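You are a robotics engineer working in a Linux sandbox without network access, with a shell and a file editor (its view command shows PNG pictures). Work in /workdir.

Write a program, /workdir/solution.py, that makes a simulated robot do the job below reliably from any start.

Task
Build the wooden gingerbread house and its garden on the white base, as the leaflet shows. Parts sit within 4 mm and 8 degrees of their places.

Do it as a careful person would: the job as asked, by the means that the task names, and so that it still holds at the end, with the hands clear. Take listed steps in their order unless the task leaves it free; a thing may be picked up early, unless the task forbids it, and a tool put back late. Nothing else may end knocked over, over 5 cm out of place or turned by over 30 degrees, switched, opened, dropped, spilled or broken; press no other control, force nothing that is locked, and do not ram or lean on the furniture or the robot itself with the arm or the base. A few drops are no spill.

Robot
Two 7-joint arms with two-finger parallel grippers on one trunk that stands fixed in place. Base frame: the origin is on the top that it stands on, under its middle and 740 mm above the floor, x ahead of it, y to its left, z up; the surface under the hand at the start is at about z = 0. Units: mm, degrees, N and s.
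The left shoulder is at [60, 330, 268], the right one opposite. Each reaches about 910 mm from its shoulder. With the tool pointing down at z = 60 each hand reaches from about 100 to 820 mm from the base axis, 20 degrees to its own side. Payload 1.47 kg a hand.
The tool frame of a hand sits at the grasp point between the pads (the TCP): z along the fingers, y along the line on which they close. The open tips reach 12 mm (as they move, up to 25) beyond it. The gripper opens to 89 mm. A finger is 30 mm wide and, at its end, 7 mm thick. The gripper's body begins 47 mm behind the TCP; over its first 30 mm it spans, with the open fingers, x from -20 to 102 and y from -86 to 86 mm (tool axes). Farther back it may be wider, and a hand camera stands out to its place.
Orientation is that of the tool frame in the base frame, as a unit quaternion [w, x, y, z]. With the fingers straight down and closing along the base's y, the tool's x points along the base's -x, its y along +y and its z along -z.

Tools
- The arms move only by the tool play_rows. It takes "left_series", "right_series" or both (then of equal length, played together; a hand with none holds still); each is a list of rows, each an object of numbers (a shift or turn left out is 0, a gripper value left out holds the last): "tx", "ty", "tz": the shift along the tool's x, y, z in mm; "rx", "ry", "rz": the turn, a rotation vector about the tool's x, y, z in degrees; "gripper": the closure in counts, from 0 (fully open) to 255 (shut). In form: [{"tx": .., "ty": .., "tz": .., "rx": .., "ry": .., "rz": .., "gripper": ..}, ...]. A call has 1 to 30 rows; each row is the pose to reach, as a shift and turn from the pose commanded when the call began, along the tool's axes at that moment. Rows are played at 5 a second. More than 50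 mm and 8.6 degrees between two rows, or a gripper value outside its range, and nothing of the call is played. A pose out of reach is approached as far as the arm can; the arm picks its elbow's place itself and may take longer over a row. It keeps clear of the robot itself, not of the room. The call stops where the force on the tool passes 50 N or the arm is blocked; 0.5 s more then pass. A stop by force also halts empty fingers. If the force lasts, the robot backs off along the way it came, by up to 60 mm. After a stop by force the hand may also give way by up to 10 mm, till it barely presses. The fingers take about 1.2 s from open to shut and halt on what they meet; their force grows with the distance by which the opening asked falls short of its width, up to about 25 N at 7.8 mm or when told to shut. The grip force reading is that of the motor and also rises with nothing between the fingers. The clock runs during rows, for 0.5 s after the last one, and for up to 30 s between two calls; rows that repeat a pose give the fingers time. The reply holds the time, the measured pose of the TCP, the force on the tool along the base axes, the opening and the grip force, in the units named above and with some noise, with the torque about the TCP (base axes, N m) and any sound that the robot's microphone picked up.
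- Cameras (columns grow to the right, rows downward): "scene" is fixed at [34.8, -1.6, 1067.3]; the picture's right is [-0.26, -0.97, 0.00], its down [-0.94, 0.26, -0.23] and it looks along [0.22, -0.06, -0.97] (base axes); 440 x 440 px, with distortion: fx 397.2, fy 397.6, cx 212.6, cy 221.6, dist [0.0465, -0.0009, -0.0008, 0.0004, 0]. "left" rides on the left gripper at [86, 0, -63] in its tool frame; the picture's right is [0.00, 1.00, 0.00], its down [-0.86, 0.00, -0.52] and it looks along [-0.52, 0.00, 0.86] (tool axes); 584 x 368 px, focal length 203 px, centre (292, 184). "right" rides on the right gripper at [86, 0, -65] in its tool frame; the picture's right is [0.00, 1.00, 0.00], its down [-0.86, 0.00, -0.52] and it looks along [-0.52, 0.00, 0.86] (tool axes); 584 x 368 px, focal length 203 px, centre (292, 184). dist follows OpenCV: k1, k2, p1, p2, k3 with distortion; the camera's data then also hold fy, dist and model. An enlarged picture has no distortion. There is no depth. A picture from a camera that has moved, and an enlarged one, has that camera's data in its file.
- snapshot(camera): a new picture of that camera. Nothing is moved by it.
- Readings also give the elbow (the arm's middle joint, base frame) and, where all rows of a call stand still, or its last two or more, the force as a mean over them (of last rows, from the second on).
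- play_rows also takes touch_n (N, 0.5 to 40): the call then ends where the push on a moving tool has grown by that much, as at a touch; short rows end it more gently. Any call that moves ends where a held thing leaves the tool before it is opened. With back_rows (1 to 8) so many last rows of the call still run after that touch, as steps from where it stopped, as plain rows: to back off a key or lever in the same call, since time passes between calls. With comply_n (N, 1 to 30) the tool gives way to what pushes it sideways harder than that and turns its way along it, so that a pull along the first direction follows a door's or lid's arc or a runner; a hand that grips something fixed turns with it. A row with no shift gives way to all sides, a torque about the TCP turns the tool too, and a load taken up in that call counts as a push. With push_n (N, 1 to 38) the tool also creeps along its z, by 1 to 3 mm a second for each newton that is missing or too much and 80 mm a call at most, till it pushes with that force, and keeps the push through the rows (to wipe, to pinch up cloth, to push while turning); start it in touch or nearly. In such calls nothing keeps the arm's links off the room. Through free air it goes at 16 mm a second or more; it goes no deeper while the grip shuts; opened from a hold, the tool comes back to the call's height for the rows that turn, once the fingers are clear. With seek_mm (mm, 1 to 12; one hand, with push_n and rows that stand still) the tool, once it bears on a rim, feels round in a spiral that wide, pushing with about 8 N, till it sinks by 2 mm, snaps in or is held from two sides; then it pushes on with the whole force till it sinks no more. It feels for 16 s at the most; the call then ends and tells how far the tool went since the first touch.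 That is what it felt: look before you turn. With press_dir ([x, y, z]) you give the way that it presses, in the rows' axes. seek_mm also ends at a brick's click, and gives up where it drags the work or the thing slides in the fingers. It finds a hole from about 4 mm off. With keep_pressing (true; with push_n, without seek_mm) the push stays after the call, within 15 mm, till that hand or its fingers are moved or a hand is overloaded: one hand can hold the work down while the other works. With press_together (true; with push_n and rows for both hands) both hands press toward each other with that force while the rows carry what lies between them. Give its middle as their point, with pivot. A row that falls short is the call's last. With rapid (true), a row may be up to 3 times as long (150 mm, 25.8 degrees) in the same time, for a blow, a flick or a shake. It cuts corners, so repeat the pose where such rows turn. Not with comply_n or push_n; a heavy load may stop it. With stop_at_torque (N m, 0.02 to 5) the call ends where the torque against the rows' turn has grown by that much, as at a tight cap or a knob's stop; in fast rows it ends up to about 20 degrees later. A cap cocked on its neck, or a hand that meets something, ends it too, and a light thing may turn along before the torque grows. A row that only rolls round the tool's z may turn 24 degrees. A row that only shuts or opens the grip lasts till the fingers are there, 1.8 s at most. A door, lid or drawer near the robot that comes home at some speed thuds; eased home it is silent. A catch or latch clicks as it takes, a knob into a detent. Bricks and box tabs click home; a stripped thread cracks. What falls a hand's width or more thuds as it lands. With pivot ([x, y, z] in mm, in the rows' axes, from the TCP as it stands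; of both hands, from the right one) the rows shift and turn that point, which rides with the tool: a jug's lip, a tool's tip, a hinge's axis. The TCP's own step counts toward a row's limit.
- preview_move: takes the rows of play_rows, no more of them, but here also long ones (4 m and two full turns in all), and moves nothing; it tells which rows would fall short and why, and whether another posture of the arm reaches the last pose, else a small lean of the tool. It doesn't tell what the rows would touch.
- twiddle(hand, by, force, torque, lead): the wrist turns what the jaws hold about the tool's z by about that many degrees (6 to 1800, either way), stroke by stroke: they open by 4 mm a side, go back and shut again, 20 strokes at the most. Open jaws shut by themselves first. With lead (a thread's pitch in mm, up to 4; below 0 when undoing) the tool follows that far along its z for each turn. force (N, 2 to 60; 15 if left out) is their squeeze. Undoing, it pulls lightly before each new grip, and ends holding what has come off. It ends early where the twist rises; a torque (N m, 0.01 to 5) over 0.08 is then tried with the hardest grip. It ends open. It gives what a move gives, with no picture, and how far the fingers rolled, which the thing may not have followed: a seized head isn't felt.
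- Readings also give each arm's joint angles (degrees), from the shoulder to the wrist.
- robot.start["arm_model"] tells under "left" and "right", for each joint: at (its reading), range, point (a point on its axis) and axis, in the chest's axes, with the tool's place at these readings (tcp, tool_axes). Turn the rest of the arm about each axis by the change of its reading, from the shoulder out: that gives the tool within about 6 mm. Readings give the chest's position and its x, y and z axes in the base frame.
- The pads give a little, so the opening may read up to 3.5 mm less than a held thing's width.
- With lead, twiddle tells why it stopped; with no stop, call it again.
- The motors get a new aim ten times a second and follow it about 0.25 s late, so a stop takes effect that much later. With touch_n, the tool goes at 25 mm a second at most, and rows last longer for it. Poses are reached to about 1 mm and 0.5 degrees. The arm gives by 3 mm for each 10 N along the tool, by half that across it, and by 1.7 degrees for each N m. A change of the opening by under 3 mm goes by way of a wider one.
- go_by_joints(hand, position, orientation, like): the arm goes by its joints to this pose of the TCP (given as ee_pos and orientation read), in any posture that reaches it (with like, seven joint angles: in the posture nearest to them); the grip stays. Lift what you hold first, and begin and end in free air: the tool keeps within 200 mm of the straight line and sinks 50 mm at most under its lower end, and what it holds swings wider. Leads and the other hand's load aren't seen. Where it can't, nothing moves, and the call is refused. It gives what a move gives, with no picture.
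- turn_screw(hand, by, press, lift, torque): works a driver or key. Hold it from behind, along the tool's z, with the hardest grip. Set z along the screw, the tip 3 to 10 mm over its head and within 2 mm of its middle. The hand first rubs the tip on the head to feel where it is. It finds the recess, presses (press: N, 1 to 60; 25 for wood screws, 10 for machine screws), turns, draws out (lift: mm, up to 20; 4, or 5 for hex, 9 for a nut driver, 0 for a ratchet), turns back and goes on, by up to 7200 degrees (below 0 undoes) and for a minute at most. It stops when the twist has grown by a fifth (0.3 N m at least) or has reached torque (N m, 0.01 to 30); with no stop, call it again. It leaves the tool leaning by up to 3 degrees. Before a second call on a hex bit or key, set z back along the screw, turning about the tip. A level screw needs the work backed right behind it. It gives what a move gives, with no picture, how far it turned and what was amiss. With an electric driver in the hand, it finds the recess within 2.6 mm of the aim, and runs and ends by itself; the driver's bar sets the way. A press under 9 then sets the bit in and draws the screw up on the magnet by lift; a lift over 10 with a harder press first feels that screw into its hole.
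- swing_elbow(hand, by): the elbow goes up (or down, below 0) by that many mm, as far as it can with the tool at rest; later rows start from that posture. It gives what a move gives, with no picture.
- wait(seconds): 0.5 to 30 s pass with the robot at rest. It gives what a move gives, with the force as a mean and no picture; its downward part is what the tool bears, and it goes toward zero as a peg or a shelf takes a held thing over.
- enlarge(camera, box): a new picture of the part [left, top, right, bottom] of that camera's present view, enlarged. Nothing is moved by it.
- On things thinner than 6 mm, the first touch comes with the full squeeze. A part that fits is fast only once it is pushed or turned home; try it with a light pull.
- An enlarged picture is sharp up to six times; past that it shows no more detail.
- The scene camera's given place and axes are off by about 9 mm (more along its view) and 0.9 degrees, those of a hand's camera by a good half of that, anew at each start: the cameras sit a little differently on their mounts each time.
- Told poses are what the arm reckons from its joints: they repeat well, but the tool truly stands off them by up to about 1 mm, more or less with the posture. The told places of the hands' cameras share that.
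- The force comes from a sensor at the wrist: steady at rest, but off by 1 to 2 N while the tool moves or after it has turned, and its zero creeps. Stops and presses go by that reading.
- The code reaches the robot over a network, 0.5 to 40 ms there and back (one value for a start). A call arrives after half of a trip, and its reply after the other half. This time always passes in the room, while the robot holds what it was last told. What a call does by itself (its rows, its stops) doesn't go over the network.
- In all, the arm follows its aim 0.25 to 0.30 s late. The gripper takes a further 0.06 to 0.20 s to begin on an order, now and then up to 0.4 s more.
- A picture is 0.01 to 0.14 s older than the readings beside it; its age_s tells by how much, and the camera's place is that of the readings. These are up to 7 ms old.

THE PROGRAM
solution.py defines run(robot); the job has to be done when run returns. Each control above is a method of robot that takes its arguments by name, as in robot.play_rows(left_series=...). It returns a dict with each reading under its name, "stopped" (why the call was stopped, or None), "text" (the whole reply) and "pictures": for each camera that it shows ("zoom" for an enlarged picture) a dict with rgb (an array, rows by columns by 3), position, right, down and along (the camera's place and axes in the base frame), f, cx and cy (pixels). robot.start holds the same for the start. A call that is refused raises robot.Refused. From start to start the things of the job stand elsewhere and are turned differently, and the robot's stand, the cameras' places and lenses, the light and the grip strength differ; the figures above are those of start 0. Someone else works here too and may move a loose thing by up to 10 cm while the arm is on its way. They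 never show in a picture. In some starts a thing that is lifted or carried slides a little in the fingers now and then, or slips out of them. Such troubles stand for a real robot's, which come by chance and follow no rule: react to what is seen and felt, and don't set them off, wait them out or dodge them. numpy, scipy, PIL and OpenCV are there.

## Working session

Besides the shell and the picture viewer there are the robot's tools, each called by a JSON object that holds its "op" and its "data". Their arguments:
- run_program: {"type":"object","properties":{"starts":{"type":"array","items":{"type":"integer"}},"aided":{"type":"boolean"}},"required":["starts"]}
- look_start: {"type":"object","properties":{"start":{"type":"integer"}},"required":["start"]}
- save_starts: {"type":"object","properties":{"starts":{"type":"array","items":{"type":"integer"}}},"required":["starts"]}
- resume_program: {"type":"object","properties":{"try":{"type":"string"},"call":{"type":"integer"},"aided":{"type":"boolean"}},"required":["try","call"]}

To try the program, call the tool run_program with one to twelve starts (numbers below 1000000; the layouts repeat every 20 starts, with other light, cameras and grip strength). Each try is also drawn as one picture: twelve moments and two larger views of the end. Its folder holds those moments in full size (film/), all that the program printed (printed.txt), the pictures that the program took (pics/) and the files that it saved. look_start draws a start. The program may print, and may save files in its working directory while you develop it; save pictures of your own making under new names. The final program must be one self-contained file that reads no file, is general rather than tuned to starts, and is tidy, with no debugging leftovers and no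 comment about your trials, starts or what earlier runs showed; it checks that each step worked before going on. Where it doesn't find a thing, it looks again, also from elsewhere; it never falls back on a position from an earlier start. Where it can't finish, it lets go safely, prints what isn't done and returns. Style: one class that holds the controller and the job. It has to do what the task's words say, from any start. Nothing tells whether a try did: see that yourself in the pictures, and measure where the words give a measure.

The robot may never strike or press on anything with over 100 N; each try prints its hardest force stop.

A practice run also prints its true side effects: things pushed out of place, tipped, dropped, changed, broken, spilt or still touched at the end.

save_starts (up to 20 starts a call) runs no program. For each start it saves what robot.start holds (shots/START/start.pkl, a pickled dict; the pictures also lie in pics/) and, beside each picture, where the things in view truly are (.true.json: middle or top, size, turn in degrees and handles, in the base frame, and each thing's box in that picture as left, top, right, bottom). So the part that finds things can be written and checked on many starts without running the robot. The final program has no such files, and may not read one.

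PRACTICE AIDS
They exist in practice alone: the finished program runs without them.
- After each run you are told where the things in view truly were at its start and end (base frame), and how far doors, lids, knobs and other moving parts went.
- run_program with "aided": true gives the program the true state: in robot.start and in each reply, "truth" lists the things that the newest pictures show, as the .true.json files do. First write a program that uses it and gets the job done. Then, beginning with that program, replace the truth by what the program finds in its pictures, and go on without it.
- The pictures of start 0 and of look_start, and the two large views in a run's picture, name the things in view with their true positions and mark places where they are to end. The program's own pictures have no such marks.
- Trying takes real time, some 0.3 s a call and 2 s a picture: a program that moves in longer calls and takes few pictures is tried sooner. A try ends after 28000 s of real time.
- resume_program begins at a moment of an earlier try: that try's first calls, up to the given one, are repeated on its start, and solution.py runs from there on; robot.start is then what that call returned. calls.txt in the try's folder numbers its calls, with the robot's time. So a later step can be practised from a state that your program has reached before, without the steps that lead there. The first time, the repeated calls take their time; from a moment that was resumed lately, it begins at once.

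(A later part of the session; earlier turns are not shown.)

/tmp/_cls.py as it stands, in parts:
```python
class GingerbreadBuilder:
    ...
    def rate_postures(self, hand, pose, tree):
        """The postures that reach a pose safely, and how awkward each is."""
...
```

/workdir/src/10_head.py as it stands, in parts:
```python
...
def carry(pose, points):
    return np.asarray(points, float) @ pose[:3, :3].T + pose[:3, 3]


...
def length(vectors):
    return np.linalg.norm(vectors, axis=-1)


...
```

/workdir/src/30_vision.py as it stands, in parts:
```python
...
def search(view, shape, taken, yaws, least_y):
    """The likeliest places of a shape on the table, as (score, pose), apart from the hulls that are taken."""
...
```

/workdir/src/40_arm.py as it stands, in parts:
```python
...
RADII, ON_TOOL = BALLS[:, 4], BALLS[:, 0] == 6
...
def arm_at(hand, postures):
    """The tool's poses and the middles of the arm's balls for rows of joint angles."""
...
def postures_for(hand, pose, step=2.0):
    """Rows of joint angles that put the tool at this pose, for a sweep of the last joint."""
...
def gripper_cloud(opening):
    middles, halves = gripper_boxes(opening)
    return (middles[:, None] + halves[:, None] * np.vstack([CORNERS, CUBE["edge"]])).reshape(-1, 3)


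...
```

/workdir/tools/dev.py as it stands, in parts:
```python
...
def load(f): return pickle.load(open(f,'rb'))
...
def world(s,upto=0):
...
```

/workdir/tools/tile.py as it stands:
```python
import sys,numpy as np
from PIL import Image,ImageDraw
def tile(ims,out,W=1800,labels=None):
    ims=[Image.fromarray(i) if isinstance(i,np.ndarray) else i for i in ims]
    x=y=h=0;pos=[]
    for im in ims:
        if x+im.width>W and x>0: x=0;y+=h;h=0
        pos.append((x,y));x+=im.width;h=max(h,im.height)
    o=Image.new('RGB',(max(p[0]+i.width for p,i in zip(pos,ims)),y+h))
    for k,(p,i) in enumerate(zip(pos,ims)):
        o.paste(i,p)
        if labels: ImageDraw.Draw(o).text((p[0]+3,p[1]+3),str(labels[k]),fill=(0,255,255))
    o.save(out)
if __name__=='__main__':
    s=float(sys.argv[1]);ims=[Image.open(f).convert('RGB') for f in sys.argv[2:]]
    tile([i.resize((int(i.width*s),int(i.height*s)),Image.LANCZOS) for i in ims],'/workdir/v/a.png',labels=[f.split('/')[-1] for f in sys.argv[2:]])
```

{"op": "run_program", "data": {"starts": [11], "aided": true}}

```text
start 11: the program ran to its end; ended at 240 s after 138 calls; force stops 0; side effects: none; picture: runs/039_start11/film.png
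truly, at the start (base frame, mm): snow base middle [328.0, 39.0, 11.0], turned -91.0 degrees; side wall middle [330.0, 368.0, 54.0], turned -90.0 degrees; side wall middle [262.0, 367.0, 54.0], turned -90.0 degrees; gable wall middle [466.0, 369.0, 72.0], turned -90.0 degrees; gable wall middle [398.0, 368.0, 72.0], turned -90.0 degrees; roof panel middle [285.0, -192.0, 33.0], turned -90.0 degrees; roof panel middle [425.0, -192.0, 33.0], turned -90.0 degrees; icing ridge middle [411.0, -334.0, 29.0], turned -2.0 degrees; chimney middle [488.0, -314.0, 26.0], turned -173.0 degrees; toy door middle [263.0, 230.0, 42.0], turned -90.0 degrees; tree base middle [399.0, 231.0, 43.0], turned -90.0 degrees; tree top middle [467.0, 232.0, 51.0], turned -90.0 degrees; cookie figure middle [331.0, 231.0, 50.0], turned -90.0 degrees; candy post middle [207.0, -288.0, 30.0], turned -172.0 degrees; candy post middle [191.0, -121.0, 30.0], turned 19.0 degrees; gingerbread house leaflet middle [621.0, 16.0, 133.0], turned -89.0 degrees
truly, at the end (base frame, mm): snow base middle [328.0, 39.0, 11.0], turned -91.0 degrees; side wall middle [330.0, 368.0, 54.0], turned -90.0 degrees; side wall middle [262.0, 367.0, 54.0], turned -90.0 degrees; gable wall middle [466.0, 369.0, 72.0], turned -90.0 degrees; gable wall middle [398.0, 368.0, 72.0], turned -90.0 degrees; roof panel middle [285.0, -192.0, 33.0], turned -90.0 degrees; roof panel middle [425.0, -192.0, 33.0], turned -90.0 degrees; icing ridge middle [411.0, -334.0, 29.0], turned -2.0 degrees; chimney middle [488.0, -314.0, 26.0], turned -173.0 degrees; toy door middle [263.0, 230.0, 42.0], turned -90.0 degrees; tree base middle [399.0, 231.0, 43.0], turned -90.0 degrees; tree top middle [467.0, 232.0, 51.0], turned -90.0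 degrees; cookie figure middle [331.0, 231.0, 50.0], turned -90.0 degrees; candy post middle [207.0, -288.0, 30.0], turned -172.0 degrees; candy post middle [191.0, -121.0, 30.0], turned 19.0 degrees; napkin middle [345.0, -579.0, 21.0], its own corners [[372.0, -503.0, 1.0], [422.0, -584.0, 1.0], [329.0, -691.0, 1.0], [260.0, -627.0, 1.0]], 27% lying open
et the robot's body; short by 4.0 mm and 0.0 degrees; no clear posture reaches the last pose from here)", 'truth': [{'name': 'snow base', 'centre': [328.0, 39.0, 11.0], 'size': [250.0, 200.0, 22.0], 'yaw': -91.0, 'tilt': 0, 'foot_top_z': [0.0, 22.0]}, {'name': 'side wall', 'centre': [330.0, 368.0, 54.0], 'size': [124.0, 8.0, 88.0], 'yaw': -90.0, 'tilt': 0, 'foot_top_z': [10.0, 98.0]}, {'name': 'side wall', 'centre': [262.0, 367.0, 54.0], 'size': [124.0, 8.0, 88.0], 'yaw': -90.0, 'tilt': 0, 'foot_top_z': [10.0, 98.0]}, {'name': 'gable wall', 'centre': [466.0, 369.0, 72.0], 'size': [130.0, 8.0, 124.0], 'yaw': -90.0, 'tilt': 0, 'foot_top_z': [10.0, 135.0]}, {'name': 'gable wall', 'centre': [398.0, 368.0, 72.0], 'size': [130.0, 8.0, 124.0], 'yaw': -90.0, 'tilt': 0, 'foot_top_z': [10.0, 135.0]}, {'name': 'roof panel', 'centre': [285.0, -192.0, 33.0], 'size': [98.0, 128.0, 25.0], 'yaw': -90.0, 'tilt': 0, 'foot_top_z': [20.0, 45.0]}, {'name': 'roof panel', 'centre': [425.0, -192.0, 33.0], 'size': [98.0, 128.0, 25.0], 'yaw': -90.0, 'tilt': 0, 'foot_top_z': [20.0, 45.0]}, {'name': 'icing ridge', 'centre': [411.0, -334.0, 29.0], 'size': [36.0, 124.0, 38.0], 'yaw': -2.0, 'tilt': 0, 'foot_top_z': [10.0, 48.0]}, {'name': 'chimney', 'centre': [488.0, -314.0, 26.0], 'size': [22.0, 22.0, 32.0], 'yaw': -173.0, 'tilt': 0, 'foot_top_z': [10.0, 42.0]}, {'name': 'toy door', 'centre': [263.0, 230.0, 42.0], 'size': [34.0, 8.0, 63.0], 'yaw':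 -90.0, 'tilt': 0, 'foot_top_z': [10.0, 73.0]}, {'name': 'tree base', 'centre': [399.0, 231.0, 43.0], 'size': [64.0, 8.0, 66.0], 'yaw': -90.0, 'tilt': 0, 'foot_top_z': [10.0, 76.0]}, {'name': 'tree top', 'centre': [467.0, 232.0, 51.0], 'size': [64.0, 8.0, 82.0], 'yaw': -90.0, 'tilt': 0, 'foot_top_z': [10.0, 92.0]}, {'name': 'cookie figure', 'centre': [331.0, 231.0, 50.0], 'size': [54.0, 8.0, 80.0], 'yaw': -90.0, 'tilt': 0, 'foot_top_z': [10.0, 91.0]}, {'name': 'candy post', 'centre': [207.0, -288.0, 30.0], 'size': [22.0, 22.0, 60.0], 'yaw': -172.0, 'tilt': 0, 'foot_top_z': [0.0, 60.0]}, {'name': 'candy post', 'centre': [191.0, -121.0, 30.0], 'size': [22.0, 22.0, 60.0], 'yaw': 19.0, 'tilt': 0, 'foot_top_z': [0.0, 60.0]}, {'name': 'roof board', 'centre': [355.0, -260.0, 11.0], 'size': [260.0, 280.0, 22.0], 'yaw': -90.0, 'tilt': 0, 'foot_top_z': [0.0, 22.0]}]}
right hand would fall short: row 24, 25, 26, 27, 28, 29, 30 (row 24: the arm would meet the robot's body; short by 5.0 mm and 0.0 degrees; no clear posture reaches the last pose from here)
```

```bash
cd /workdir && cat > /tmp/p1.py <<'E'
exec(open('/workdir/tools/dev.py').read())
import re
b=world(11); b.right_limit=-900; tree=cKDTree(np.array([[0,0,-999.]]))
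for q0,poses,r in load('runs/039_start11/prev.pkl'):
    m=re.search(r'\(row (\d+): ([^;]*); short by ([\d.]+)',r['text'])
    if not m: print('none'); continue
    i=int(m[1])-1; q=q0
    for P in poses[:max(i,1)]:
        Q=postures_for('right',P,.5); q=Q[length(Q-q).argmin()]
    B=arm_at('right',q)[1]; C=carry(P,gripper_cloud(42)); rad=length(C[:,:2]-(60,-330)); 
    mine=[k for k,p in enumerate(poses) if (lambda Q:len(Q) and length(Q-q).min()<50)(b.rate_postures('right',p,tree)[0])]
    G=length(B[0,-12:,None]-B[0,:7])-RADII[-12:,None]-RADII[:7]
    print('r%3d'%(204-4*i),'mine r%3d'%(200-4*max(mine,default=0)),m[2][-12:],q.round().astype(int),'self %.0f'%G.min(),np.unravel_index(G.argmin(),G.shape)[0]+13,np.unravel_index(G.argmin(),G.shape)[1],'cloud r%.0f z%.0f'%(rad.min(),C[rad.argmin(),2]),'wrist %.0f'%G[:6].min())
E
python3 /tmp/p1.py | sed 's/  */ /g'
```

```text
r116 mine r 88 robot's body [ 81 -42 -83 158 -34 86 -159] self 30 23 0 cloud r74 z186 wrist 137
r112 mine r124 robot's body [ -4 -4 -68 168 16 56 46] self -9 23 0 cloud r65 z76 wrist 79
r152 mine r144 robot's body [-89 -20 -9 179 39 57 12] self 10 20 1 cloud r77 z79 wrist 11
r116 mine r124 robot's body [ 49 -31 7 179 -15 58 -26] self -2 24 0 cloud r69 z79 wrist 42
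r120 mine r100 robot's body [ 82 -16 -62 160 -9 74 -117] self 23 24 1 cloud r80 z75 wrist 127
r120 mine r116 robot's body [ 83 -68 -91 160 -58 107 -150] self 6 23 0 cloud r81 z40 wrist 130
r120 mine r156 robot's body [ 34 -38 1 187 -8 45 60] self 5 16 3 cloud r75 z113 wrist 5
r 96 mine r100 robot's body [ -15 1 35 165 1 60 -166] self 1 24 0 cloud r55 z136 wrist 59
r124 mine r132 robot's body [ 117 -45 -63 173 -53 94 -147] self -4 22 2 cloud r52 z198 wrist 71
r132 mine r116 robot's body [-16 -37 -6 178 17 64 120] self 14 22 1 cloud r54 z127 wrist 33
r124 mine r144 he shoulder) [ -4 -46 -12 182 13 66 -166] self 4 22 2 cloud r61 z205 wrist 14
r124 mine r120 robot's body [ 44 -58 -89 168 -54 75 -130] self 9 22 1 cloud r51 z120 wrist 99
r124 mine r120 robot's body [-20 -26 5 177 -15 57 -67] self 7 24 0 cloud r68 z95 wrist 56
r112 mine r 92 robot's body [ 85 -21 -62 162 -25 77 34] self 23 24 0 cloud r81 z55 wrist 119
r112 mine r116 robot's body [ 3 -14 -25 172 18 62 74] self 2 20 1 cloud r64 z105 wrist 57
r112 mine r148 robot's body [-19 -50 -1 186 1 59 35] self 5 23 0 cloud r75 z137 wrist 5
r120 mine r112 robot's body [ -8 -30 -5 173 7 66 -109] self 11 24 1 cloud r71 z129 wrist 63
r108 mine r116 robot's body [-20 -16 5 175 -4 51 61] self -3 23 0 cloud r70 z15 wrist 60
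r116 mine r 88 robot's body [ -36 -11 41 161 6 73 -156] self 25 22 4 cloud r81 z72 wrist 64
r120 mine r100 robot's body [ -42 -8 76 169 -15 55 -118] self 4 13 5 cloud r57 z88 wrist 4
r116 mine r112 robot's body [ 84 -4 -78 167 -25 59 -128] self 6 22 1 cloud r48 z113 wrist 102
r108 mine r120 robot's body [ 89 -54 -92 169 -66 96 60] self -6 24 0 cloud r73 z97 wrist 89
r116 mine r112 robot's body [ -44 -31 -5 174 7 66 -162] self 9 22 2 cloud r58 z171 wrist 59
r112 mine r156 robot's body [-64 -67 -2 187 7 72 34] self -4 14 3 cloud r63 z158 wrist -4
r148 mine r152 robot's body [ 94 -39 -58 181 -69 68 8] self 9 21 0 cloud r79 z39 wrist 33
r120 mine r160 robot's body [-64 -64 -4 187 7 69 108] self -1 14 3 cloud r69 z157 wrist -1
r128 mine r128 robot's body [-37 -20 -8 179 22 47 29] self 4 23 0 cloud r71 z57 wrist 23
r108 mine r 88 robot's body [ 9 -32 5 174 -4 67 30] self 24 23 1 cloud r82 z62 wrist 65
r 92 mine r 96 robot's body [ 49 0 -83 166 0 59 -164] self -1 24 0 cloud r51 z135 wrist 102
r104 mine r100 robot's body [-143 -15 60 175 44 63 -80] self -11 14 4 cloud r63 z94 wrist -11
r112 mine r120 robot's body [ 2 -21 -52 173 -25 55 131] self -6 23 0 cloud r69 z81 wrist 74
r116 mine r120 robot's body [ -9 2 12 162 9 60 62] self 1 23 0 cloud r79 z15 wrist 95
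r116 mine r124 robot's body [ 44 -33 -88 178 -18 49 2] self -4 20 0 cloud r69 z93 wrist 50
r120 mine r116 robot's body [ 0 -22 5 174 -7 58 136] self 8 23 0 cloud r81 z38 wrist 70
r180 mine r164 robot's body [ -5 -21 1 173 -41 63 -136] self 18 22 2 cloud r67 z125 wrist 73
r152 mine r168 he shoulder) [ 3 -64 -83 183 -68 61 5] self 21 16 3 cloud r97 z97 wrist 21
r108 mine r148 robot's body [-25 -52 0 187 0 60 -18] self 2 14 3 cloud r70 z133 wrist 2
r108 mine r136 robot's body [-14 -60 -2 185 0 70 -20] self 12 14 3 cloud r69 z158 wrist 12
r128 mine r148 he shoulder) [ 29 -43 0 183 -3 54 152] self 13 22 1 cloud r59 z124 wrist 21
r120 mine r152 he shoulder) [-39 -36 -1 186 -5 45 142] self 5 23 0 cloud r75 z94 wrist 10
r124 mine r136 robot's body [ 48 -45 9 182 -16 66 100] self 4 20 1 cloud r67 z119 wrist 29
r132 mine r148 he shoulder) [-17 -56 -72 185 -57 58 28] self 13 16 3 cloud r84 z99 wrist 13
r112 mine r152 robot's body [ 29 -40 0 188 4 47 -52] self -3 14 3 cloud r70 z114 wrist -3
r120 mine r116 robot's body [ 46 -6 -34 164 -18 66 -52] self 8 24 0 cloud r81 z108 wrist 113
r120 mine r108 robot's body [ 31 -9 -75 161 -3 66 64] self 14 23 0 cloud r81 z50 wrist 122
r112 mine r100 robot's body [-24 -24 6 175 -6 59 -2] self 14 24 0 cloud r80 z30 wrist 63
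r120 mine r116 robot's body [ -25 -6 -18 165 14 64 -166] self 8 24 0 cloud r80 z41 wrist 94
r132 mine r168 robot's body [ 26 -39 -31 187 -17 42 56] self 8 16 3 cloud r78 z57 wrist 8
r120 mine r120 robot's body [ 79 -52 -92 165 -34 72 -112] self 5 24 0 cloud r81 z46 wrist 112
r116 mine r116 robot's body [ 39 3 -19 161 -2 60 100] self 4 23 0 cloud r79 z22 wrist 115
r136 mine r160 he shoulder) [-10 -77 -53 186 -38 74 138] self 7 16 3 cloud r76 z152 wrist 7
r140 mine r156 he shoulder) [ 23 -56 -74 184 -59 56 -112] self 15 16 3 cloud r84 z104 wrist 15
r112 mine r160 he shoulder) [ 28 -59 -4 189 -13 63 -6] self -6 16 3 cloud r67 z129 wrist -6
r112 mine r156 he shoulder) [-29 -41 -1 188 5 47 10] self -7 14 3 cloud r72 z107 wrist -7
r124 mine r156 robot's body [-73 -42 -6 186 22 58 14] self -8 14 3 cloud r64 z65 wrist -8
r144 mine r160 robot's body [ 82 -50 -43 183 -60 74 -42] self 4 21 1 cloud r73 z121 wrist 19
r148 mine r144 robot's body [ -23 -20 -6 179 32 44 -128] self 14 14 3 cloud r82 z59 wrist 14
r140 mine r156 robot's body [136 -40 -81 177 -74 86 42] self -9 21 0 cloud r66 z75 wrist 50
r108 mine r108 robot's body [ -1 -42 9 180 -10 68 -104] self 6 21 1 cloud r67 z132 wrist 38
r108 mine r100 robot's body [ -7 -39 -8 178 9 68 -58] self 16 24 1 cloud r79 z169 wrist 35
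r152 mine r160 robot's body [ 16 -34 -8 182 -37 55 -43] self 15 21 1 cloud r82 z75 wrist 30
r144 mine r144 robot's body [ 17 -30 7 179 -33 66 -49] self 5 21 1 cloud r72 z129 wrist 42
r 88 mine r 96 robot's body [-68 -13 70 172 -3 55 50] self -5 13 5 cloud r65 z-7 wrist -5
r120 mine r100 robot's body [-39 -16 62 160 9 73 51] self 23 23 1 cloud r80 z76 wrist 42
r120 mine r116 robot's body [ 29 -21 -1 172 1 59 -82] self 8 24 0 cloud r75 z108 wrist 72
r128 mine r140 robot's body [ 62 -24 7 182 -26 46 158] self 2 23 0 cloud r66 z50 wrist 30
r112 mine r136 robot's body [ 14 -57 1 184 1 68 -28] self 15 14 3 cloud r75 z158 wrist 15
r120 mine r112 robot's body [-11 -16 18 168 -15 69 130] self 11 23 1 cloud r71 z124 wrist 73
```

```bash
cd /workdir && wc -l src/* && cat tools/build.sh && cat tools/ed.py
```

```text
    84 src/10_head.py
   241 src/20_shapes.py
   355 src/30_vision.py
   121 src/40_arm.py
    85 src/45_holds.py
   268 src/50_control.py
   220 src/60_find.py
   136 src/70_plan.py
   332 src/80_job.py
     2 src/90_run.py
  1844 total
#!/bin/bash
# build.sh final | dev [state.pkl] [experiment.py]
cd /workdir
if [ "$1" = final ]; then cat src/*.py | grep -v '#dev$' > solution.py
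else cat src/*.py tools/hooks.py $3 > solution.py; echo "RESUME='${2:+/workdir/$2}'" >> solution.py; fi
python3 -m py_compile solution.py
def sub(f,*pairs):
    f='/workdir/'+f; s=open(f).read()
    for a,b in zip(pairs[::2],pairs[1::2]):
        assert s.count(a)==1,(f,a,s.count(a)); s=s.replace(a,b)
    open(f,'w').write(s)
def between(f,a,b,new):
    f='/workdir/'+f; s=open(f).read(); assert s.count(a)==1,(a,s.count(a)); i=s.index(a); j=s.index(b,i+1) if b else len(s)
    open(f,'w').write(s[:i]+new+s[j:])
```

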